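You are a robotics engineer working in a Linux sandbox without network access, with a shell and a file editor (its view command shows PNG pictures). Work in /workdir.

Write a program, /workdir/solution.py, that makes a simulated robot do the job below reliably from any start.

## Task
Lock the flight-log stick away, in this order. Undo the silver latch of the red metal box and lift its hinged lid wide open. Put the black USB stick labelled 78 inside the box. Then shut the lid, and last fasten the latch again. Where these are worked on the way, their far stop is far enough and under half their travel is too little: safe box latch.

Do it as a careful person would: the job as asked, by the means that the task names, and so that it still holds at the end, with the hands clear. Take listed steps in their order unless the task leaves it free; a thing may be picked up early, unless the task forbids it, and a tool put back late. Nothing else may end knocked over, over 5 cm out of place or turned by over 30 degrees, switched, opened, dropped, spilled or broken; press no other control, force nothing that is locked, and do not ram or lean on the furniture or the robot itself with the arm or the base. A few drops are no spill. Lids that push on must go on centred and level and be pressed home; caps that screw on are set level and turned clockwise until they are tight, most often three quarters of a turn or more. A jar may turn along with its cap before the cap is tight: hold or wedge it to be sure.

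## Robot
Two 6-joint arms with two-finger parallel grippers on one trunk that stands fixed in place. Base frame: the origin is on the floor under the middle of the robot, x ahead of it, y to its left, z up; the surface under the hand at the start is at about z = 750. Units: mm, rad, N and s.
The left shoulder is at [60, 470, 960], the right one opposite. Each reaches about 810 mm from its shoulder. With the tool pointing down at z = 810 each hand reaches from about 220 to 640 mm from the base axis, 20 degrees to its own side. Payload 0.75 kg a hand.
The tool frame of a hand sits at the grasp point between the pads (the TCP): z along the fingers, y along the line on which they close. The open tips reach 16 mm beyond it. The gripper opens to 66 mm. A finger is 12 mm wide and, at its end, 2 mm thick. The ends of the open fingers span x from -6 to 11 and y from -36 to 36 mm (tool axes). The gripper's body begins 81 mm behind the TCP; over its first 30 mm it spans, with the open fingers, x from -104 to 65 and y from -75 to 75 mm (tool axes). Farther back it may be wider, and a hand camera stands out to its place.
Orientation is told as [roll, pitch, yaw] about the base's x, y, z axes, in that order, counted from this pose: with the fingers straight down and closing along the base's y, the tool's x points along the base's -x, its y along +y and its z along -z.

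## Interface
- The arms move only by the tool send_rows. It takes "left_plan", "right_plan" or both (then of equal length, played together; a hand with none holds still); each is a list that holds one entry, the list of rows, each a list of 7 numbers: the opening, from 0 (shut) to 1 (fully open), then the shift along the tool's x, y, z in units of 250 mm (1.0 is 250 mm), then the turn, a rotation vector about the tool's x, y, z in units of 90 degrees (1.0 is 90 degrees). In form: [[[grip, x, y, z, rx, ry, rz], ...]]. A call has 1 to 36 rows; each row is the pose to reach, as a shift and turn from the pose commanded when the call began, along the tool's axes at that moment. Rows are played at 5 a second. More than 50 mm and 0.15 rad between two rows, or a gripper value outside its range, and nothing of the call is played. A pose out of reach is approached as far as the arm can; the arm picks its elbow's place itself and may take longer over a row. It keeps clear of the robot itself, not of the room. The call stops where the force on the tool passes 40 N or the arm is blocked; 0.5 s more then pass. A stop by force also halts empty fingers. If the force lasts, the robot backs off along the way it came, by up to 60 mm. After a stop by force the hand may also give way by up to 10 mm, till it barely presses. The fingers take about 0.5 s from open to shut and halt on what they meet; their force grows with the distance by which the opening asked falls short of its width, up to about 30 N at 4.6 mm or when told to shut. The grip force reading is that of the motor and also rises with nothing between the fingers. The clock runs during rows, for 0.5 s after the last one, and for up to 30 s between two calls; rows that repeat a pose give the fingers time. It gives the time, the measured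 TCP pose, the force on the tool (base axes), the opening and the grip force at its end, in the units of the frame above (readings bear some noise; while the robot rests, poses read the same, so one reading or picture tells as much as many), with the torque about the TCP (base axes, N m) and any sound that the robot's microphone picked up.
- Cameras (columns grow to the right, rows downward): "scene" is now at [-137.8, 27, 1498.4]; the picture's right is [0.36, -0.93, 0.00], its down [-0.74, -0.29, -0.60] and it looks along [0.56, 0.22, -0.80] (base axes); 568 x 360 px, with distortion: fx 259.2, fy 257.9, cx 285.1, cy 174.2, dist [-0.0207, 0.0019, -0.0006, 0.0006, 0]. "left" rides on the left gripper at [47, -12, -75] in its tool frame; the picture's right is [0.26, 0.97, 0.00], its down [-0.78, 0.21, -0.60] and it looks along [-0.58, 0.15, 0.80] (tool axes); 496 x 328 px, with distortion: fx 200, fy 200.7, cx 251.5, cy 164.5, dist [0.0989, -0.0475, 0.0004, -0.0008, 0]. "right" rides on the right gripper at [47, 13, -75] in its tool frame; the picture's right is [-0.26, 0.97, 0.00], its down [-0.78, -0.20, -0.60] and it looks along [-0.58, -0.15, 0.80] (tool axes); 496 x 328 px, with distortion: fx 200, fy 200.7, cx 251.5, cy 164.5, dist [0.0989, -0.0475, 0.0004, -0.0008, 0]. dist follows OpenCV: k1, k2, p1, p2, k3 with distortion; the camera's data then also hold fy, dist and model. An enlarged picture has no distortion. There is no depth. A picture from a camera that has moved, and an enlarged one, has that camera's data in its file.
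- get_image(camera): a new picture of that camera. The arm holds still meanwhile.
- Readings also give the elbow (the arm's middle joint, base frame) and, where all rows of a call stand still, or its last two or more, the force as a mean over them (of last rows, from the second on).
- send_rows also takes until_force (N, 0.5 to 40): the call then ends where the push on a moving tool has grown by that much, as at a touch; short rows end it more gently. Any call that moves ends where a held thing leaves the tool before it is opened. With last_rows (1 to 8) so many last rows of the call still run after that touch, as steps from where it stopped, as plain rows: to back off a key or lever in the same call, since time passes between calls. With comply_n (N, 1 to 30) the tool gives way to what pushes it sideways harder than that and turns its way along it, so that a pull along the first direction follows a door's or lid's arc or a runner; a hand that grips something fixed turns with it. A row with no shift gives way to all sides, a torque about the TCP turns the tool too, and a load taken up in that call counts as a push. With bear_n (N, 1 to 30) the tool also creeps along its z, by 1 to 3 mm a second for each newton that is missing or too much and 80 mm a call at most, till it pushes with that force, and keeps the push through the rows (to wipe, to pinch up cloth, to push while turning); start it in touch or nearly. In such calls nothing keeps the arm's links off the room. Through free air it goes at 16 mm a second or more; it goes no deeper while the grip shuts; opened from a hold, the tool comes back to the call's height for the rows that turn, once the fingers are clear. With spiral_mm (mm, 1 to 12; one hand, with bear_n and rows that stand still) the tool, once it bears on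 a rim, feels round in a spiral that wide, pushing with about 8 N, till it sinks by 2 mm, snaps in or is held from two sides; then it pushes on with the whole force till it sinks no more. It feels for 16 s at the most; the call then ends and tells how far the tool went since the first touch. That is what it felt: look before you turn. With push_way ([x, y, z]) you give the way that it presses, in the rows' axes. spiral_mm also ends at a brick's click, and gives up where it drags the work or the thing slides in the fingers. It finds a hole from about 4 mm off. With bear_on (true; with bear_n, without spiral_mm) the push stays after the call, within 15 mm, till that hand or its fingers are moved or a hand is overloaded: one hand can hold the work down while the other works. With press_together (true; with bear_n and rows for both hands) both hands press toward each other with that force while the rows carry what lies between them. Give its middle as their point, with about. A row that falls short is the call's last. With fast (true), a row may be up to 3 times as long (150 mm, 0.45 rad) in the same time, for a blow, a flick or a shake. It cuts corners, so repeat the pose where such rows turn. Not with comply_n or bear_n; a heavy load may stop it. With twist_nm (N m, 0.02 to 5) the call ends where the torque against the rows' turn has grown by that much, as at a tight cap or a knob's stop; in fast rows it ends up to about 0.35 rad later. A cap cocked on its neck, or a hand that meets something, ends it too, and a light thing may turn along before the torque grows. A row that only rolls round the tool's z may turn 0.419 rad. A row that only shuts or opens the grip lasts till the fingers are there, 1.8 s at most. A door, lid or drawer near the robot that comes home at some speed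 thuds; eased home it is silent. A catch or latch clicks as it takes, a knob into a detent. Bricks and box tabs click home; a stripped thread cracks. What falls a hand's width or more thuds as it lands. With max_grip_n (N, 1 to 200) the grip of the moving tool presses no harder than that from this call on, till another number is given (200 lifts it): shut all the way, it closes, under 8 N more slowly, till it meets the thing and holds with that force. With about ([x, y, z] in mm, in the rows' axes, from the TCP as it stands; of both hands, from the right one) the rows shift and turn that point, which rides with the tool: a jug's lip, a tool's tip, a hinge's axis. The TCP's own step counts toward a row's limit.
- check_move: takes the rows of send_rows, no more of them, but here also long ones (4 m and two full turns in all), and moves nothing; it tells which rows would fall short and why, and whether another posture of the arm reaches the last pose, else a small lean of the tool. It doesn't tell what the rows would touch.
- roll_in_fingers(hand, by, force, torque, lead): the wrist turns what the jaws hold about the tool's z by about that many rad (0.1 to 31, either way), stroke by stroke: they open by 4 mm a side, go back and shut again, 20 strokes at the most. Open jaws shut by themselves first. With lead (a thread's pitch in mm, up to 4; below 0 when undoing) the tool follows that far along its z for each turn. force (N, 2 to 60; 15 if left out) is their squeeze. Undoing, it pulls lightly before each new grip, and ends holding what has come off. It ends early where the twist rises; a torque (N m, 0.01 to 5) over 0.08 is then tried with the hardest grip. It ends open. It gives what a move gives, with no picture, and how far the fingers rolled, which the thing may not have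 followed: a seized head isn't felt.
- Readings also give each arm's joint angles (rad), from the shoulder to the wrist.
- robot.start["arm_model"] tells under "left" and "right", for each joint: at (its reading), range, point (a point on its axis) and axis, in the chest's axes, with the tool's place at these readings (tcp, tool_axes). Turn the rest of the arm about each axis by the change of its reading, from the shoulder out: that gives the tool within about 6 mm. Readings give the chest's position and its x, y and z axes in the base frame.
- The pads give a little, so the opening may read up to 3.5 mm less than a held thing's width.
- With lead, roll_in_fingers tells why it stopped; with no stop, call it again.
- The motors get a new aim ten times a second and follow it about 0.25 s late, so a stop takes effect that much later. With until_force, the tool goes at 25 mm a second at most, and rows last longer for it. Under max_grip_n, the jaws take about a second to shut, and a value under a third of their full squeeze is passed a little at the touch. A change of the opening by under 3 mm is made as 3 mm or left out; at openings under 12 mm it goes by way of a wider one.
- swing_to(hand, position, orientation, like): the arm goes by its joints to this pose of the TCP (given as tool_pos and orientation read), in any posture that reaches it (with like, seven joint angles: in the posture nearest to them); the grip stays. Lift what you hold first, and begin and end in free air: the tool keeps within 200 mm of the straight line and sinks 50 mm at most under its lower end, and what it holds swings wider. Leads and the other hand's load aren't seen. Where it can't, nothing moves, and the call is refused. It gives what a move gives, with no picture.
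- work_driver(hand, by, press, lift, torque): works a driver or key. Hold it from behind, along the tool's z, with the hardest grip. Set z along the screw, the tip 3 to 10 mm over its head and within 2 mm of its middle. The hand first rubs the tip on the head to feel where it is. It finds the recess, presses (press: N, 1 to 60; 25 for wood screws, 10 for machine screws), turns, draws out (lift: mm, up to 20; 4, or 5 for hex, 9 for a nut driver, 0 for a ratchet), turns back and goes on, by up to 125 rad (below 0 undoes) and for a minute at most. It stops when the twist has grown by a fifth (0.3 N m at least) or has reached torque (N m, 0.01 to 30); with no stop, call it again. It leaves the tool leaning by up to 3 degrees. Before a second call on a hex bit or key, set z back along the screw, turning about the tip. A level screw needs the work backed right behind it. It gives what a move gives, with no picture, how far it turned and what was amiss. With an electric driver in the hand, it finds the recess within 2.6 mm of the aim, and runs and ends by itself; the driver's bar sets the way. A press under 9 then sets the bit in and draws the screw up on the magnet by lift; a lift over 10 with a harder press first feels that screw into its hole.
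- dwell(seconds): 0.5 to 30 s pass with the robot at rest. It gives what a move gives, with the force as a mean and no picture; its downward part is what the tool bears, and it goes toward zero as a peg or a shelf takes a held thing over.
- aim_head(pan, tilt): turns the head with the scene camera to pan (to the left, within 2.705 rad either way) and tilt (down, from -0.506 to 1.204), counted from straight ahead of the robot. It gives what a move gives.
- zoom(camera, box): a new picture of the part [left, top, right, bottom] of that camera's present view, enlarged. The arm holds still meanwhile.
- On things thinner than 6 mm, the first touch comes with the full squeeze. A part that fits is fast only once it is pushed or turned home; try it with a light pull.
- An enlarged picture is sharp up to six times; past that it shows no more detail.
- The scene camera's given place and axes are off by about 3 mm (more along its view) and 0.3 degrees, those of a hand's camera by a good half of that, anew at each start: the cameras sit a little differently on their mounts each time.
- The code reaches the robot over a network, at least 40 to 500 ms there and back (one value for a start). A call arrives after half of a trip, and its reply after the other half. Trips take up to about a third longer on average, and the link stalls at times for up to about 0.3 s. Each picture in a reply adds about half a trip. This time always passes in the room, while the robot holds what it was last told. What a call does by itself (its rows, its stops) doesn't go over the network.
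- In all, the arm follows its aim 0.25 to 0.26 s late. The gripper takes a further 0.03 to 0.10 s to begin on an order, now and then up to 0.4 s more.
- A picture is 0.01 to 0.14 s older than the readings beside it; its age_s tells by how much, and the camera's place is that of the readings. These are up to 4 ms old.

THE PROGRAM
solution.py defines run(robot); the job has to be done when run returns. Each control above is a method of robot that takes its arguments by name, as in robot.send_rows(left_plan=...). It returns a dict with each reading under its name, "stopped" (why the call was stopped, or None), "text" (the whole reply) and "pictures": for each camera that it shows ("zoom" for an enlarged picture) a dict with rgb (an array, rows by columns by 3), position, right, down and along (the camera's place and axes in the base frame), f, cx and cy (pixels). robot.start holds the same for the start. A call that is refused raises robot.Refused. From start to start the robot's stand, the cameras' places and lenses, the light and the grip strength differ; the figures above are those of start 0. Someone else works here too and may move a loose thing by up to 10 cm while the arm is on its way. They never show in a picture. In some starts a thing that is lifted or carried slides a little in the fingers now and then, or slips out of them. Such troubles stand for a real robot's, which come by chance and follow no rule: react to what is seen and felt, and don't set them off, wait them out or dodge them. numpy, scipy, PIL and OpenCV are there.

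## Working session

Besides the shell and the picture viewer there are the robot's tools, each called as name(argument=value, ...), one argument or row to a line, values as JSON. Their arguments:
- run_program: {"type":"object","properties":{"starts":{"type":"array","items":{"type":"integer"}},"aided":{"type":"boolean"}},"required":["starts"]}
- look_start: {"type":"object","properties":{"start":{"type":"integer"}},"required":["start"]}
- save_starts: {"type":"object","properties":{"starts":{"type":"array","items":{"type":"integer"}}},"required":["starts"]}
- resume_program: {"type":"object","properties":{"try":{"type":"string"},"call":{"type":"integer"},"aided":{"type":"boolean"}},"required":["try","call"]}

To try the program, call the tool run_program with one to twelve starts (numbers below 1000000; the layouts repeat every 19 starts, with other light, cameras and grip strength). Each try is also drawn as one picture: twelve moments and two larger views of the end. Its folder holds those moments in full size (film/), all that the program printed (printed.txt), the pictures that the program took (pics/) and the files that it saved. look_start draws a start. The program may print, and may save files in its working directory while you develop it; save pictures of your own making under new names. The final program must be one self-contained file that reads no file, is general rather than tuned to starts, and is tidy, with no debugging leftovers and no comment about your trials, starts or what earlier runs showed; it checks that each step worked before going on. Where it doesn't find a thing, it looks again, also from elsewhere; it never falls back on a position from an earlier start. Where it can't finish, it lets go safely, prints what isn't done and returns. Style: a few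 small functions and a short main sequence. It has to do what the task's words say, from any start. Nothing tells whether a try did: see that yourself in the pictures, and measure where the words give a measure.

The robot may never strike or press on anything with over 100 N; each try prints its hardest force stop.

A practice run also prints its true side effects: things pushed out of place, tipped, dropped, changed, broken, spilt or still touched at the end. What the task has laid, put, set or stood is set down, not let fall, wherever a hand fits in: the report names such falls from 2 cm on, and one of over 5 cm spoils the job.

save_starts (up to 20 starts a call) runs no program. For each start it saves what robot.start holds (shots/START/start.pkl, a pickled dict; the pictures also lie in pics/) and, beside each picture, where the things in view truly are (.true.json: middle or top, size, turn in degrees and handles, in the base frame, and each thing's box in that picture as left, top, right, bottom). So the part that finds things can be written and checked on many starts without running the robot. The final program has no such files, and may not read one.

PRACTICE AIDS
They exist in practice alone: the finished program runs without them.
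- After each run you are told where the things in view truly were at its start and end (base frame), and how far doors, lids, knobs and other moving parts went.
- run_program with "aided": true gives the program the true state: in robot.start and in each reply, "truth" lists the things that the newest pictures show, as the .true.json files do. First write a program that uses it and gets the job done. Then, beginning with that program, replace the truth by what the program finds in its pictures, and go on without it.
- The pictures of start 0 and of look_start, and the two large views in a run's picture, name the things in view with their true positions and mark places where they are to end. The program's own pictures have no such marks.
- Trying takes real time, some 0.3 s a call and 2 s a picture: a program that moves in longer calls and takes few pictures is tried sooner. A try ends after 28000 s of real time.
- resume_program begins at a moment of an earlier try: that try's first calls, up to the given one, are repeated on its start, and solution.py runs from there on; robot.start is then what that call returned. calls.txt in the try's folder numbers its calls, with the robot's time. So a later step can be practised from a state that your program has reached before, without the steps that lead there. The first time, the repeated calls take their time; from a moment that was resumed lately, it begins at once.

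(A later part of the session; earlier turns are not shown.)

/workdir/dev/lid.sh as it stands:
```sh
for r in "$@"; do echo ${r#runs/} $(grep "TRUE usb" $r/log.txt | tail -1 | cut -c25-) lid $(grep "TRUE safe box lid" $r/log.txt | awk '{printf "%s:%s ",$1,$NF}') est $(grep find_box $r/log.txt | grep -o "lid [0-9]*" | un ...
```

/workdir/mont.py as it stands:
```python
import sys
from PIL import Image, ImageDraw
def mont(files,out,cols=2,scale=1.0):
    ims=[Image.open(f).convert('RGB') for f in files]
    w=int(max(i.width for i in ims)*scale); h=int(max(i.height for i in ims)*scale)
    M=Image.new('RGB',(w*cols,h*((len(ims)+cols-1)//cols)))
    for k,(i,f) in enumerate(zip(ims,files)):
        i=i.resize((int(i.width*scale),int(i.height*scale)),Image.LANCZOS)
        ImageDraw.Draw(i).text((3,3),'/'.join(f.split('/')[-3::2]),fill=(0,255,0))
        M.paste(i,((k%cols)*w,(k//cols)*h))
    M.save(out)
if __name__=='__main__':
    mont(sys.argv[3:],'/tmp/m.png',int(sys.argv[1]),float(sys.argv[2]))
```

run_program(
  starts=[100,101,102,103,104,105,106,107,108,109],
  aided=false,
)

```text
start 100: the program ran to its end; ended at 220 s after 162 calls; force stops 0; side effects: none; picture: runs/039_start100/film.png
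truly, at the start (base frame, mm): safe box latch middle [227.0, 80.0, 861.0], turned to 0.0 degrees (shut 0.0, open 90.0); safe box lid middle [318.0, 170.0, 853.0], turned to -0.0 degrees (shut 0.0, open 100.0); usb stick middle [544.0, -155.0, 758.0], turned -4.0 degrees; propeller nut middle [359.0, -53.0, 907.0], turned -90.0 degrees; battery safe box middle [309.0, 170.0, 802.0], turned -90.0 degrees; aisle side heavy motor middle [359.0, -53.0, 860.0], turned to -0.0 degrees (shut 0.0, open 360.0); aisle side propeller middle [551.0, -540.0, 870.0], turned -90.0 degrees; aisle side small motor middle [557.0, -556.0, 857.0], turned to 0.0 degrees (shut 0.0, open 360.0); yellow parts tray middle [495.0, 180.0, 759.0], turned -90.0 degrees; blue parts tray middle [495.0, 320.0, 759.0], turned -90.0 degrees
truly, at the end (base frame, mm): safe box latch middle [225.0, 85.0, 861.0], turned to -0.0 degrees (shut 0.0, open 90.0); safe box lid middle [318.0, 173.0, 853.0], turned to -0.0 degrees (shut 0.0, open 100.0); aisle side propeller middle [551.0, -540.0, 870.0], turned -90.0 degrees; microfibre cloth middle [303.0, 598.0, 753.0], its own corners [[189.0, 694.0, 753.0], [204.0, 490.0, 753.0], [410.0, 505.0, 753.0], [394.0, 709.0, 754.0]], 100% lying open; aisle side small motor middle [557.0, -556.0, 857.0], turned to 0.0 degrees (shut 0.0, open 360.0); battery safe box middle [310.0, 173.0, 802.0], turned -91.0 degrees; blue parts tray middle [495.0, 320.0, 759.0], turned -90.0 degrees
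truly, parts that move: safe box latch turns from 0 (shut) to 90 (open) degrees: 0 at the start, 0 to 90 on the way, -0 at the end; safe box lid turns from 0 (shut) to 100 (open) degrees: -0 at the start, -0 to 100 on the way, -0 at the end; aisle side heavy motor turns from 0 (shut) to 360 (open) degrees: -0 at the start, -0 to -0 on the way, -0 at the end; aisle side small motor turns from 0 (shut) to 360 (open) degrees: 0 at the start, 0 to 0 on the way, 0 at the end; outer heavy motor turns from 0 (shut) to 360 (open) degrees: -0 at the start, -0 to -0 on the way, -0 at the end; inner whip aerial turns from 0 (shut) to 75 (open) degrees: -0 at the start, -0 to -0 on the way, -0 at the end; outer whip aerial turns from 0 (shut) to 75 (open) degrees: -0 at the start, -0 to -0 on the way, -0 at the end; inner heavy motor turns from 0 (shut) to 360 (open) degrees: -0 at the start, -0 to -0 on the way, -0 at the end

start 101: the program ran to its end; ended at 245 s after 155 calls; force stops 0; side effects: none; picture: runs/039_start101/film.png
truly, at the start (base frame, mm): safe box latch middle [277.0, 80.0, 861.0], turned to 0.0 degrees (shut 0.0, open 90.0); safe box lid middle [368.0, 170.0, 853.0], turned to -0.0 degrees (shut 0.0, open 100.0); usb stick middle [594.0, -155.0, 758.0], turned -4.0 degrees; battery safe box middle [359.0, 170.0, 802.0], turned -90.0 degrees; propeller nut middle [409.0, -53.0, 907.0], turned -90.0 degrees; aisle side heavy motor middle [409.0, -53.0, 860.0], turned to -0.0 degrees (shut 0.0, open 360.0); aisle side propeller middle [601.0, -540.0, 870.0], turned -90.0 degrees; aisle side small motor middle [607.0, -556.0, 857.0], turned to 0.0 degrees (shut 0.0, open 360.0)
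truly, at the end (base frame, mm): safe box latch middle [276.0, 79.0, 861.0], turned to -0.0 degrees (shut 0.0, open 90.0); safe box lid middle [368.0, 169.0, 853.0], turned to -0.0 degrees (shut 0.0, open 100.0); microfibre cloth middle [353.0, 598.0, 753.0], its own corners [[239.0, 694.0, 753.0], [254.0, 490.0, 753.0], [460.0, 505.0, 753.0], [444.0, 709.0, 754.0]], 100% lying open; battery safe box middle [359.0, 169.0, 802.0], turned -90.0 degrees; aisle side propeller middle [601.0, -540.0, 870.0], turned -90.0 degrees
truly, parts that move: safe box latch turns from 0 (shut) to 90 (open) degrees: 0 at the start, 0 to 90 on the way, -0 at the end; safe box lid turns from 0 (shut) to 100 (open) degrees: -0 at the start, -0 to 100 on the way, -0 at the end; aisle side heavy motor turns from 0 (shut) to 360 (open) degrees: -0 at the start, -0 to -0 on the way, -0 at the end; aisle side small motor turns from 0 (shut) to 360 (open) degrees: 0 at the start, 0 to 0 on the way, 0 at the end; outer heavy motor turns from 0 (shut) to 360 (open) degrees: -0 at the start, -0 to -0 on the way, -0 at the end; inner whip aerial turns from 0 (shut) to 75 (open) degrees: -0 at the start, -0 to -0 on the way, -0 at the end; outer whip aerial turns from 0 (shut) to 75 (open) degrees: -0 at the start, -0 to -0 on the way, -0 at the end; inner heavy motor turns from 0 (shut) to 360 (open) degrees: -0 at the start, -0 to -0 on the way, -0 at the end

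start 102: the program ran to its end; ended at 63 s after 69 calls; force stops 0; side effects: none; picture: runs/039_start102/film.png
truly, at the start (base frame, mm): safe box latch middle [227.0, 130.0, 861.0], turned to 0.0 degrees (shut 0.0, open 90.0); safe box lid middle [318.0, 220.0, 853.0], turned to -0.0 degrees (shut 0.0, open 100.0); usb stick middle [544.0, -105.0, 758.0], turned -4.0 degrees; aisle side propeller middle [551.0, -490.0, 870.0], turned -90.0 degrees; aisle side small motor middle [557.0, -506.0, 857.0], turned to 0.0 degrees (shut 0.0, open 360.0); battery safe box middle [309.0, 220.0, 802.0], turned -90.0 degrees; propeller nut middle [359.0, -3.0, 907.0], turned -90.0 degrees
truly, at the end (base frame, mm): safe box latch middle [227.0, 130.0, 861.0], turned to -0.0 degrees (shut 0.0, open 90.0); safe box lid middle [318.0, 220.0, 853.0], turned to -0.0 degrees (shut 0.0, open 100.0); usb stick middle [544.0, -105.0, 758.0], turned -4.0 degrees; aisle side propeller middle [551.0, -490.0, 870.0], turned -90.0 degrees; aisle side small motor middle [557.0, -506.0, 857.0], turned to 0.0 degrees (shut 0.0, open 360.0); battery safe box middle [309.0, 220.0, 802.0], turned -90.0 degrees; microfibre cloth middle [303.0, 648.0, 753.0], its own corners [[189.0, 744.0, 753.0], [204.0, 540.0, 753.0], [410.0, 555.0, 753.0], [394.0, 759.0, 754.0]], 100% lying open; blue parts tray middle [495.0, 370.0, 759.0], turned -90.0 degrees
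truly, parts that move: safe box latch turns from 0 (shut) to 90 (open) degrees: 0 at the start, 0 to 0 on the way, -0 at the end; safe box lid turns from 0 (shut) to 100 (open) degrees: -0 at the start, -0 to -0 on the way, -0 at the end; aisle side small motor turns from 0 (shut) to 360 (open) degrees: 0 at the start, 0 to 0 on the way, 0 at the end; aisle side heavy motor turns from 0 (shut) to 360 (open) degrees: -0 at the start, -0 to -0 on the way, -0 at the end
Stopped: the latch could not be turned. Not done: undo the latch, open the lid, put the stick in the box, shut the lid, fasten the latch.

start 103: the program ran to its end; ended at 283 s after 164 calls; force stops 0; side effects: none; picture: runs/039_start103/film.png
truly, at the start (base frame, mm): safe box latch middle [227.0, 80.0, 861.0], turned to 0.0 degrees (shut 0.0, open 90.0); safe box lid middle [318.0, 170.0, 853.0], turned to -0.0 degrees (shut 0.0, open 100.0); usb stick middle [544.0, -155.0, 758.0], turned -4.0 degrees; battery safe box middle [309.0, 170.0, 802.0], turned -90.0 degrees; propeller nut middle [359.0, -53.0, 907.0], turned -90.0 degrees; aisle side propeller middle [551.0, -540.0, 870.0], turned -90.0 degrees; aisle side small motor middle [557.0, -556.0, 857.0], turned to 0.0 degrees (shut 0.0, open 360.0); blue parts tray middle [495.0, 320.0, 759.0], turned -90.0 degrees; yellow parts tray middle [495.0, 180.0, 759.0], turned -90.0 degrees; aisle side heavy motor middle [359.0, -53.0, 860.0], turned to -0.0 degrees (shut 0.0, open 360.0)
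truly, at the end (base frame, mm): safe box latch middle [233.0, 79.0, 861.0], turned to -0.0 degrees (shut 0.0, open 90.0); safe box lid middle [324.0, 169.0, 853.0], turned to -0.0 degrees (shut 0.0, open 100.0); aisle side propeller middle [551.0, -540.0, 870.0], turned -90.0 degrees; microfibre cloth middle [303.0, 598.0, 753.0], its own corners [[189.0, 694.0, 753.0], [204.0, 490.0, 753.0], [410.0, 505.0, 753.0], [394.0, 709.0, 754.0]], 100% lying open; aisle side small motor middle [557.0, -556.0, 857.0], turned to 0.0 degrees (shut 0.0, open 360.0); battery safe box middle [315.0, 169.0, 802.0], turned -90.0 degrees; blue parts tray middle [495.0, 320.0, 759.0], turned -90.0 degrees
truly, parts that move: safe box latch turns from 0 (shut) to 90 (open) degrees: 0 at the start, 0 to 90 on the way, -0 at the end; safe box lid turns from 0 (shut) to 100 (open) degrees: -0 at the start, -0 to 100 on the way, -0 at the end; aisle side small motor turns from 0 (shut) to 360 (open) degrees: 0 at the start, 0 to 0 on the way, 0 at the end; aisle side heavy motor turns from 0 (shut) to 360 (open) degrees: -0 at the start, -0 to -0 on the way, -0 at the end; outer heavy motor turns from 0 (shut) to 360 (open) degrees: -0 at the start, -0 to -0 on the way, -0 at the end; inner whip aerial turns from 0 (shut) to 75 (open) degrees: -0 at the start, -0 to -0 on the way, -0 at the end; outer whip aerial turns from 0 (shut) to 75 (open) degrees: -0 at the start, -0 to -0 on the way, -0 at the end; inner heavy motor turns from 0 (shut) to 360 (open) degrees: -0 at the start, -0 to -0 on the way, -0 at the end

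start 104: the program ran to its end; ended at 234 s after 161 calls; force stops 0; side effects: none; picture: runs/039_start104/film.png
truly, at the start (base frame, mm): safe box latch middle [227.0, 130.0, 861.0], turned to 0.0 degrees (shut 0.0, open 90.0); safe box lid middle [318.0, 220.0, 853.0], turned to -0.0 degrees (shut 0.0, open 100.0); usb stick middle [544.0, -105.0, 758.0], turned -4.0 degrees; aisle side propeller middle [551.0, -490.0, 870.0], turned -90.0 degrees; aisle side small motor middle [557.0, -506.0, 857.0], turned to 0.0 degrees (shut 0.0, open 360.0); battery safe box middle [309.0, 220.0, 802.0], turned -90.0 degrees; propeller nut middle [359.0, -3.0, 907.0], turned -90.0 degrees
truly, at the end (base frame, mm): safe box latch middle [228.0, 135.0, 861.0], turned to -0.0 degrees (shut 0.0, open 90.0); safe box lid middle [321.0, 223.0, 853.0], turned to -0.0 degrees (shut 0.0, open 100.0); aisle side propeller middle [551.0, -490.0, 870.0], turned -90.0 degrees; aisle side small motor middle [557.0, -506.0, 857.0], turned to 0.0 degrees (shut 0.0, open 360.0); battery safe box middle [312.0, 223.0, 802.0], turned -91.0 degrees; microfibre cloth middle [303.0, 648.0, 753.0], its own corners [[189.0, 744.0, 753.0], [204.0, 540.0, 753.0], [410.0, 555.0, 753.0], [394.0, 759.0, 754.0]], 100% lying open; blue parts tray middle [495.0, 370.0, 759.0], turned -90.0 degrees
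truly, parts that move: safe box latch turns from 0 (shut) to 90 (open) degrees: 0 at the start, 0 to 90 on the way, -0 at the end; safe box lid turns from 0 (shut) to 100 (open) degrees: -0 at the start, -0 to 100 on the way, -0 at the end; aisle side small motor turns from 0 (shut) to 360 (open) degrees: 0 at the start, 0 to 0 on the way, 0 at the end; aisle side heavy motor turns from 0 (shut) to 360 (open) degrees: -0 at the start, -0 to -0 on the way, -0 at the end; outer heavy motor turns from 0 (shut) to 360 (open) degrees: -0 at the start, -0 to -0 on the way, -0 at the end; inner whip aerial turns from 0 (shut) to 75 (open) degrees: -0 at the start, -0 to -0 on the way, -0 at the end; outer whip aerial turns from 0 (shut) to 75 (open) degrees: -0 at the start, -0 to -0 on the way, -0 at the end; inner heavy motor turns from 0 (shut) to 360 (open) degrees: -0 at the start, -0 to -0 on the way, -0 at the end

start 105: the program ran to its end; ended at 252 s after 166 calls; force stops 0; side effects: none; picture: runs/039_start105/film.png
truly, at the start (base frame, mm): safe box latch middle [227.0, 80.0, 861.0], turned to 0.0 degrees (shut 0.0, open 90.0); safe box lid middle [318.0, 170.0, 853.0], turned to -0.0 degrees (shut 0.0, open 100.0); usb stick middle [544.0, -155.0, 758.0], turned -4.0 degrees; battery safe box middle [309.0, 170.0, 802.0], turned -90.0 degrees; propeller nut middle [359.0, -53.0, 907.0], turned -90.0 degrees; aisle side heavy motor middle [359.0, -53.0, 860.0], turned to -0.0 degrees (shut 0.0, open 360.0); aisle side propeller middle [551.0, -540.0, 870.0], turned -90.0 degrees; aisle side small motor middle [557.0, -556.0, 857.0], turned to 0.0 degrees (shut 0.0, open 360.0); yellow parts tray middle [495.0, 180.0, 759.0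], turned -90.0 degrees; blue parts tray middle [495.0, 320.0, 759.0], turned -90.0 degrees
truly, at the end (base frame, mm): safe box latch middle [220.0, 79.0, 861.0], turned to -0.0 degrees (shut 0.0, open 90.0); safe box lid middle [310.0, 169.0, 853.0], turned to -0.0 degrees (shut 0.0, open 100.0); microfibre cloth middle [303.0, 598.0, 753.0], its own corners [[189.0, 694.0, 753.0], [204.0, 490.0, 753.0], [410.0, 505.0, 753.0], [394.0, 709.0, 754.0]], 100% lying open; aisle side propeller middle [551.0, -540.0, 870.0], turned -90.0 degrees; aisle side small motor middle [557.0, -556.0, 857.0], turned to 0.0 degrees (shut 0.0, open 360.0); battery safe box middle [301.0, 169.0, 802.0], turned -90.0 degrees; blue parts tray middle [495.0, 320.0, 759.0], turned -90.0 degrees
truly, parts that move: safe box latch turns from 0 (shut) to 90 (open) degrees: 0 at the start, 0 to 90 on the way, -0 at the end; safe box lid turns from 0 (shut) to 100 (open) degrees: -0 at the start, -0 to 100 on the way, -0 at the end; aisle side heavy motor turns from 0 (shut) to 360 (open) degrees: -0 at the start, -0 to -0 on the way, -0 at the end; aisle side small motor turns from 0 (shut) to 360 (open) degrees: 0 at the start, 0 to 0 on the way, 0 at the end; outer heavy motor turns from 0 (shut) to 360 (open) degrees: -0 at the start, -0 to -0 on the way, -0 at the end; inner whip aerial turns from 0 (shut) to 75 (open) degrees: -0 at the start, -0 to -0 on the way, -0 at the end; outer whip aerial turns from 0 (shut) to 75 (open) degrees: -0 at the start, -0 to -0 on the way, -0 at the end; inner heavy motor turns from 0 (shut) to 360 (open) degrees: -0 at the start, -0 to -0 on the way, -0 at the end

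start 106: the program ran to its end; ended at 254 s after 161 calls; force stops 0; side effects: none; picture: runs/039_start106/film.png
truly, at the start (base frame, mm): safe box latch middle [227.0, 130.0, 861.0], turned to 0.0 degrees (shut 0.0, open 90.0); safe box lid middle [318.0, 220.0, 853.0], turned to -0.0 degrees (shut 0.0, open 100.0); usb stick middle [544.0, -105.0, 758.0], turned -4.0 degrees; aisle side propeller middle [551.0, -490.0, 870.0], turned -90.0 degrees; aisle side small motor middle [557.0, -506.0, 857.0], turned to 0.0 degrees (shut 0.0, open 360.0); battery safe box middle [309.0, 220.0, 802.0], turned -90.0 degrees; propeller nut middle [359.0, -3.0, 907.0], turned -90.0 degrees
truly, at the end (base frame, mm): safe box latch middle [224.0, 129.0, 861.0], turned to -0.0 degrees (shut 0.0, open 90.0); safe box lid middle [314.0, 221.0, 853.0], turned to -0.0 degrees (shut 0.0, open 100.0); battery safe box middle [305.0, 221.0, 802.0], turned -89.0 degrees; aisle side propeller middle [551.0, -490.0, 870.0], turned -90.0 degrees; aisle side small motor middle [557.0, -506.0, 857.0], turned to 0.0 degrees (shut 0.0, open 360.0); microfibre cloth middle [303.0, 648.0, 753.0], its own corners [[189.0, 744.0, 753.0], [204.0, 540.0, 753.0], [410.0, 555.0, 753.0], [394.0, 759.0, 754.0]], 100% lying open; blue parts tray middle [495.0, 370.0, 759.0], turned -90.0 degrees
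truly, parts that move: safe box latch turns from 0 (shut) to 90 (open) degrees: 0 at the start, 0 to 90 on the way, -0 at the end; safe box lid turns from 0 (shut) to 100 (open) degrees: -0 at the start, -0 to 100 on the way, -0 at the end; aisle side small motor turns from 0 (shut) to 360 (open) degrees: 0 at the start, 0 to 0 on the way, 0 at the end; aisle side heavy motor turns from 0 (shut) to 360 (open) degrees: -0 at the start, -0 to -0 on the way, -0 at the end; outer heavy motor turns from 0 (shut) to 360 (open) degrees: -0 at the start, -0 to -0 on the way, -0 at the end; inner whip aerial turns from 0 (shut) to 75 (open) degrees: -0 at the start, -0 to -0 on the way, -0 at the end; outer whip aerial turns from 0 (shut) to 75 (open) degrees: -0 at the start, -0 to -0 on the way, -0 at the end; inner heavy motor turns from 0 (shut) to 360 (open) degrees: -0 at the start, -0 to -0 on the way, -0 at the end

start 107: the program ran to its end; ended at 257 s after 169 calls; force stops 0; side effects: none; picture: runs/039_start107/film.png
truly, at the start (base frame, mm): safe box latch middle [227.0, 80.0, 861.0], turned to 0.0 degrees (shut 0.0, open 90.0); safe box lid middle [318.0, 170.0, 853.0], turned to -0.0 degrees (shut 0.0, open 100.0); usb stick middle [544.0, -155.0, 758.0], turned -4.0 degrees; aisle side propeller middle [551.0, -540.0, 870.0], turned -90.0 degrees; battery safe box middle [309.0, 170.0, 802.0], turned -90.0 degrees; aisle side small motor middle [557.0, -556.0, 857.0], turned to 0.0 degrees (shut 0.0, open 360.0); propeller nut middle [359.0, -53.0, 907.0], turned -90.0 degrees
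truly, at the end (base frame, mm): safe box latch middle [222.0, 81.0, 861.0], turned to -0.0 degrees (shut 0.0, open 90.0); safe box lid middle [313.0, 171.0, 853.0], turned to -0.0 degrees (shut 0.0, open 100.0); microfibre cloth middle [303.0, 598.0, 753.0], its own corners [[189.0, 694.0, 753.0], [204.0, 490.0, 753.0], [410.0, 505.0, 753.0], [394.0, 709.0, 754.0]], 100% lying open; aisle side propeller middle [551.0, -540.0, 870.0], turned -90.0 degrees; aisle side small motor middle [557.0, -556.0, 857.0], turned to 0.0 degrees (shut 0.0, open 360.0); battery safe box middle [305.0, 171.0, 802.0], turned -90.0 degrees; blue parts tray middle [495.0, 320.0, 759.0], turned -90.0 degrees
truly, parts that move: safe box latch turns from 0 (shut) to 90 (open) degrees: 0 at the start, 0 to 90 on the way, -0 at the end; safe box lid turns from 0 (shut) to 100 (open) degrees: -0 at the start, -0 to 100 on the way, -0 at the end; aisle side small motor turns from 0 (shut) to 360 (open) degrees: 0 at the start, 0 to 0 on the way, 0 at the end; aisle side heavy motor turns from 0 (shut) to 360 (open) degrees: -0 at the start, -0 to -0 on the way, -0 at the end; outer heavy motor turns from 0 (shut) to 360 (open) degrees: -0 at the start, -0 to -0 on the way, -0 at the end; inner whip aerial turns from 0 (shut) to 75 (open) degrees: -0 at the start, -0 to -0 on the way, -0 at the end; outer whip aerial turns from 0 (shut) to 75 (open) degrees: -0 at the start, -0 to -0 on the way, -0 at the end; inner heavy motor turns from 0 (shut) to 360 (open) degrees: -0 at the start, -0 to -0 on the way, -0 at the end

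start 108: the program ran to its end; ended at 303 s after 214 calls; force stops 2, the hardest at 40 N; side effects: none; picture: runs/039_start108/film.png
truly, at the start (base frame, mm): safe box latch middle [227.0, 130.0, 861.0], turned to 0.0 degrees (shut 0.0, open 90.0); safe box lid middle [318.0, 220.0, 853.0], turned to -0.0 degrees (shut 0.0, open 100.0); usb stick middle [544.0, -105.0, 758.0], turned -4.0 degrees; aisle side propeller middle [551.0, -490.0, 870.0], turned -90.0 degrees; aisle side small motor middle [557.0, -506.0, 857.0], turned to 0.0 degrees (shut 0.0, open 360.0); battery safe box middle [309.0, 220.0, 802.0], turned -90.0 degrees
truly, at the end (base frame, mm): safe box latch middle [226.0, 125.0, 861.0], turned to -0.0 degrees (shut 0.0, open 90.0); safe box lid middle [316.0, 216.0, 853.0], turned to -0.0 degrees (shut 0.0, open 100.0); aisle side propeller middle [551.0, -490.0, 870.0], turned -90.0 degrees; battery safe box middle [307.0, 216.0, 802.0], turned -90.0 degrees; aisle side small motor middle [557.0, -506.0, 857.0], turned to 0.0 degrees (shut 0.0, open 360.0); microfibre cloth middle [303.0, 648.0, 753.0], its own corners [[189.0, 744.0, 753.0], [204.0, 540.0, 753.0], [410.0, 555.0, 753.0], [394.0, 759.0, 754.0]], 100% lying open; blue parts tray middle [495.0, 370.0, 759.0], turned -90.0 degrees
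truly, parts that move: safe box latch turns from 0 (shut) to 90 (open) degrees: 0 at the start, 0 to 90 on the way, -0 at the end; safe box lid turns from 0 (shut) to 100 (open) degrees: -0 at the start, -0 to 100 on the way, -0 at the end; aisle side small motor turns from 0 (shut) to 360 (open) degrees: 0 at the start, 0 to 0 on the way, 0 at the end; aisle side heavy motor turns from 0 (shut) to 360 (open) degrees: -0 at the start, -0 to -0 on the way, -0 at the end; outer heavy motor turns from 0 (shut) to 360 (open) degrees: -0 at the start, -0 to -0 on the way, 0 at the end; inner whip aerial turns from 0 (shut) to 75 (open) degrees: -0 at the start, -0 to -0 on the way, -0 at the end; outer whip aerial turns from 0 (shut) to 75 (open) degrees: -0 at the start, -0 to -0 on the way, -0 at the end; inner heavy motor turns from 0 (shut) to 360 (open) degrees: -0 at the start, -0 to -0 on the way, -0 at the end

start 109: the program ran to its end; ended at 230 s after 173 calls; force stops 0; side effects: none; picture: runs/039_start109/film.png
truly, at the start (base frame, mm): safe box latch middle [227.0, 80.0, 861.0], turned to 0.0 degrees (shut 0.0, open 90.0); safe box lid middle [318.0, 170.0, 853.0], turned to -0.0 degrees (shut 0.0, open 100.0); usb stick middle [544.0, -155.0, 758.0], turned -4.0 degrees; battery safe box middle [309.0, 170.0, 802.0], turned -90.0 degrees; propeller nut middle [359.0, -53.0, 907.0], turned -90.0 degrees; aisle side propeller middle [551.0, -540.0, 870.0], turned -90.0 degrees; aisle side small motor middle [557.0, -556.0, 857.0], turned to 0.0 degrees (shut 0.0, open 360.0); frame standoff middle [487.0, 304.0, 755.0], turned -66.0 degrees; blue parts tray middle [495.0, 320.0, 759.0], turned -90.0 degrees; aisle side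 heavy motor middle [359.0, -53.0, 860.0], turned to -0.0 degrees (shut 0.0, open 360.0); yellow parts tray middle [495.0, 180.0, 759.0], turned -90.0 degrees
truly, at the end (base frame, mm): safe box latch middle [232.0, 80.0, 861.0], turned to -0.0 degrees (shut 0.0, open 90.0); safe box lid middle [323.0, 169.0, 853.0], turned to -0.0 degrees (shut 0.0, open 100.0); aisle side propeller middle [551.0, -540.0, 870.0], turned -90.0 degrees; aisle side small motor middle [557.0, -556.0, 857.0], turned to 0.0 degrees (shut 0.0, open 360.0); microfibre cloth middle [303.0, 598.0, 753.0], its own corners [[189.0, 694.0, 753.0], [204.0, 490.0, 753.0], [410.0, 505.0, 753.0], [394.0, 709.0, 754.0]], 100% lying open; battery safe box middle [314.0, 169.0, 802.0], turned -90.0 degrees; frame standoff middle [487.0, 304.0, 755.0], turned -66.0 degrees; blue parts tray middle [495.0, 320.0, 759.0], turned -90.0 degrees
truly, parts that move: safe box latch turns from 0 (shut) to 90 (open) degrees: 0 at the start, 0 to 90 on the way, -0 at the end; safe box lid turns from 0 (shut) to 100 (open) degrees: -0 at the start, -0 to 100 on the way, -0 at the end; aisle side small motor turns from 0 (shut) to 360 (open) degrees: 0 at the start, 0 to 0 on the way, 0 at the end; aisle side heavy motor turns from 0 (shut) to 360 (open) degrees: -0 at the start, -0 to -0 on the way, -0 at the end; outer heavy motor turns from 0 (shut) to 360 (open) degrees: -0 at the start, -0 to -0 on the way, -0 at the end; inner whip aerial turns from 0 (shut) to 75 (open) degrees: -0 at the start, -0 to -0 on the way, -0 at the end; outer whip aerial turns from 0 (shut) to 75 (open) degrees: -0 at the start, -0 to -0 on the way, -0 at the end; inner heavy motor turns from 0 (shut) to 360 (open) degrees: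 -0 at the start, -0 to -0 on the way, -0 at the end
```

```bash
cd /workdir; cut -c1-170 runs/039_start102/log.txt; ls runs/039_start102/pics | head -40
```

```text
  1 r 1.4 n3 [ 279. -449. 1119.] e [-0.7  1.1 -0.7] 0.2 F [11  1  9] w 66.0 
  4     fit [ 0.2 19.4 -0.2] 0.70
  4     fit [-0.1 -1.9  0.1] 0.74
  4     find_box [323.  215.3 850.   -0.2] lid 0.0 (0.2s)
  7     fit [ 0.3 19.4 -0.2] 0.70
  7     fit [-0.1 -1.9  0.1] 0.75
  7     find_box [323.  215.3 850.   -0.2] lid 0.0 (0.1s)
  8 l 7.5 n12 [ 223.  127. 1005.] e [-2.   1.7 -0.1] 0.7 F [-6 14 -4] w 66.0 
  9     fit [-0.8 -0.3 10.2 -0.8  1.6 -3.6] 0.70
 10 l 9.4 n5 [228. 122. 927.] e [ 2.9 -3.3  2.2] 0.4 F [ 1 -2  6] w 66.0 
 11 l 10.4 n2 [224. 127. 922.] e [-0.3  1.  -2.9] 0.1 F [  7 -15  -1] w 66.0 
 12 l 11.4 n2 [224. 125. 925.] e [-1.1 -0.1  0.3] 0.1 F [-2  0 -9] w 66.0 
 13     fit [-1.2 -2.4 -3.2  0.3 -0.6  0.5] 0.75
 15     latch_angle 0 (0.0s)
 15     face_box [-2.1 -2.7  7.  -0.5  1.  -3.1] (0.3s)
 16 l 12.9 n2 [227. 125. 904.] e [ 2.1 -0.8  2. ] 0.5 F [ 0 -3  6] w 26.0 
 17 l 13.9 n2 [226. 125. 902.] e [ 1.4 -0.6 -0.4] 0.4 F [ 2 -3  6] w 26.0 
 18 l 14.9 n2 [223. 126. 900.] e [-1.3  0.6 -2.3] 0.4 F [  8 -14   0] w 26.0 
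 19 l 15.9 n2 [223. 126. 902.] e [-1.6  0.5 -0.3] 0.3 F [ -1   0 -10] w 26.0 
 20 l 17.1 n3 [225. 123. 883.] e [ 0.5 -2.5  2.8] 0.2 F [ 0 -3  6] w 26.0 
 21 l 18.1 n2 [226. 125. 880.] e [ 1.1 -0.4  0. ] 0.3 F [ 1 -4  6] w 26.0 
 22 l 20.0 n3 [226. 126. 879.] e [ 0.4  0.9 -1. ] 0.4 F [ 1 -6  8] w 11.9 
 23 l 21.4 n3 [227. 127. 878.] e [ 0.3  1.  -1. ] 0.5 F [ 4 -5  4] w 19.8 
 24 l 22.6 n3 [226. 127. 936.] e [-0.4  0.  -2. ] 0.2 F [ 0  0 -9] w 19.8 
 27     fit [ 0.   9.7 -0.1] 0.62
 27     fit [ 0.  -2.3  0. ] 0.60
 27     find_box [322.7 215.3 850.   -0.1] lid 0.0 (0.1s)
 28 l 25.6 n4 [ 224.  127. 1007.] e [-0.6  1.8  1.7] 0.2 F [ 1  1 -9] w 66.0 
 29     fit [ 0.6  1.2  1.9 -0.2  0.6 -0.3] 0.70
 30 l 27.2 n4 [225. 122. 926.] e [ 0.7 -3.5  0.8] 0.5 F [ 2 -2  6] w 66.0 
 31 l 28.2 n2 [225. 125. 924.] e [ 0.  -0.8 -1.1] 0.4 F [  8 -16   0] w 66.0 
 32     fit [-0.4 -1.6 -2.   0.2 -0.5  0.4] 0.73
 34     latch_angle 0 (0.0s)
 34     face_box [-1.8 -3.1  6.9 -0.5  1.1 -3. ] (0.3s)
 35 l 29.9 n2 [226. 126. 902.] e [1.5 0.1 0. ] 0.1 F [ 0 -1  5] w 37.6 
 36 l 30.9 n2 [224. 126. 901.] e [-0.4  0.5 -1.4] 0.2 F [0 2 0] w 25.5 
 37 l 31.9 n2 [223. 127. 901.] e [-1.2  1.2 -1.3] 0.5 F [-2  4 -6] w 25.5 
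 38 l 32.9 n2 [224. 125. 903.] e [-0.4 -0.3  1. ] 0.2 F [ 0  0 -8] w 25.5 
 39 l 34.1 n3 [226. 122. 884.] e [ 1.5 -3.   3.5] 0.7 F [ 1 -4  6] w 25.5 
 40 l 35.1 n2 [226. 125. 880.] e [ 1.  -0.5 -0.2] 0.2 F [ 0 -2  6] w 25.5 
 41 l 37.2 n3 [225. 126. 879.] e [-0.4  0.8 -0.5] 0.2 F [-1  2  6] w 11.9 
 42 l 38.5 n3 [225. 126. 879.] e [-0.1  0.1 -0.3] 0.1 F [0 1 4] w 19.8 
 43 l 39.8 n3 [225. 125. 937.] e [ 0.1 -0.7 -1.6] 0.2 F [ 0  1 -8] w 19.8 
 46     fit [ 0.2 10.4 -0.1] 0.60
 46     fit [ 0.  -2.2  0. ] 0.57
 46     find_box [322.7 215.4 850.   -0. ] lid 0.0 (0.1s)
 47 l 42.7 n4 [ 224.  126. 1004.] e [-0.4  0.8 -0.7] 0.3 F [ 1  0 -9] w 65.6 
 48     fit [ 0.6  1.5  2.  -0.2  0.5 -0.4] 0.69
 49 l 44.4 n4 [225. 123. 928.] e [ 0.1 -2.4  2.8] 0.4 F [ 2 -2  6] w 65.6 
 50 l 45.4 n2 [224. 125. 924.] e [-0.4 -0.2 -1. ] 0.2 F [ 2 -7  5] w 65.6 
 51     fit [-0.5 -1.5 -1.7  0.2 -0.5  0.4] 0.73
 53     latch_angle 0 (0.0s)
 53     face_box [-1.7 -3.1  7.2 -0.5  1.  -3. ] (0.3s)
 54 l 47.0 n2 [225. 125. 903.] e [ 0.8 -0.8  0.8] 0.1 F [ 1 -4  6] w 40.3 
 55 l 48.2 n3 [225. 126. 880.] e [0.6 1.  0.2] 0.1 F [ 2 -2  6] w 25.5 
 56 l 50.0 n3 [225. 126. 878.] e [-0.5 -0.4 -2.1] 0.3 F [0 2 2] w 11.9 
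 57 l 51.4 n3 [224. 127. 878.] e [-0.3  0.6 -0.2] 0.5 F [ 0 -2  3] w 19.8 
 58 l 52.7 n3 [224. 128. 938.] e [-0.3  1.3  0. ] 0.2 F [-1  1 -9] w 19.8 
 61     fit [-0.2  2.7 -0.1] 0.60
 61     fit [ 0.  -2.1  0. ] 0.58
 61     find_box [322.6 215.7 850.   -0.1] lid 0.0 (0.1s)
 62 l 55.6 n4 [ 223.  127. 1005.] e [-1.1  1.1  0. ] 0.2 F [ 1  1 -9] w 66.0 
 63     fit [ 0.8  1.5  1.8 -0.2  0.6 -0.4] 0.69
 64 l 57.3 n4 [225. 123. 927.] e [ 1.  -2.9  2.1] 0.5 F [ 2 -2  7] w 66.0 
 65 l 58.5 n2 [225. 126. 923.] e [ 0.4 -0.3 -1.5] 0.2 F [  9 -16   0] w 66.0 
 66     fit [-0.5 -1.9 -1.6  0.2 -0.5  0.4] 0.73
 68     latch_angle 0 (0.0s)
 68     face_box [-1.4 -3.5  7.4 -0.5  1.2 -3. ] (0.3s)
 69 l 63.0 n17 [ 249.  425. 1112.] e [-1.4  5.  -7.7] 0.7 F [ 1  0 -9] w 66.0 
000_left.json
000_left.png
000_right.json
000_right.png
000_scene.json
000_scene.png
003_scene.json
003_scene.png
004_zoom.json
004_zoom.png
006_scene.json
006_scene.png
007_zoom.json
007_zoom.png
009_left.json
009_left.png
014_left.json
014_left.png
015_left.json
015_left.png
016_zoom.json
016_zoom.png
029_scene.json
029_scene.png
030_zoom.json
030_zoom.png
032_left.json
032_left.png
035_left.json
035_left.png
036_left.json
036_left.png
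037_zoom.json
037_zoom.png
051_scene.json
051_scene.png
052_zoom.json
052_zoom.png
054_left.json
054_left.png
```

```bash
cd /workdir; for s in 100 101 103 104 105 106 107 108 109; do echo "== $s: $(grep -E 'False|stopped|thud|close_in None' runs/039_start$s/log.txt | cut -c1-110 | tr '\n' ';')"; grep -E 'latch_angle|find_face (lab|bla) \[' runs/039_start$s/log.txt | sed 's/(.*s)//; s/  */ /g' | awk '/latch/{printf "%s ",$3} {last=$0} /find_face/{f=$0} END{print " | last stick:",f}'; done
```

```text
== 100: 
0 -96 -96 -2  | last stick: 106 find_face lab [323. 147.5 761. 89.4] 
== 101: 
-4 -94 -92 0  | last stick: 104 find_face lab [375.2 141.8 761. 90.2] 
== 103: 
0 -96 -96 -2  | last stick: 110 find_face lab [318.3 145. 761. 88.6] 
== 104: 
0 -96 -94 2  | last stick: 107 find_face lab [316.9 205.1 761. 88.9] 
== 105: 
0 -96 -96 2  | last stick: 110 find_face lab [317.7 144. 761. 89.5] 
== 106: 
-4 -96 -94 0  | last stick: 106 find_face lab [318.9 201.3 761. 90. ] 
== 107: 
2 -94 -94 2  | last stick: 112 find_face lab [317. 142.6 761. 90.4] 
== 108:  73     fetch False (2.6s); 92 r 124.5 n8 [571. -55. 768.] e [-4.1 -2.3 -0.8] 0.7 F [17 14 -4] w 65.8 stopped in row 8 (right hand): the ; 94 r 127.2 n5 [573. -52. 772.] e [1.  1.1 0.4] 0.9 F [-4 -2  3] w 65.5 stopped in row 5 (right hand): the for; 99     fetch False (2.5s);
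-2 -94 -90 -2  | last stick: 161 find_face lab [320.3 190.6 761. 91.3] 
== 109: 
0 -98 -96 0  | last stick: 113 find_face lab [323.5 158.3 761. 90. ] 
```

```bash
cd /workdir; ls runs/039_start102/film; python3 mont.py 2 1.3 runs/039_start102/pics/016_zoom.png runs/039_start102/pics/014_left.png runs/039_start102/film/0[3-4]*; for d in runs/03[2-9]_*; do grep -m1 -A8 'face_box' $d/log.txt | grep -E ' w (1[0-9]|[0-9])\.' | head -1 | sed 's/.*\] e.*w \([0-9.]*\).*/\1/' | tr '\n' ' '; done
```

```text
00_0s.png
01_3s.png
02_9s.png
03_15s.png
04_20s.png
05_30s.png
06_35s.png
07_41s.png
08_47s.png
09_53s.png
10_59s.png
11_63s.png
3.8 3.8 3.6 3.7 3.8 3.8 4.0 3.7 3.8 3.8 4.0 3.8 3.8 4.0 3.9 3.8 4.0 3.7 3.8 3.8 3.9 3.8 3.8 3.8 4.0 3.9 3.8 3.8 3.7 3.8 3.7 3.7 3.8 3.9 3.8 3.6 3.8 3.6 11.9 3.8 3.8 3.8 3.8 3.9 3.9 3.6 
```

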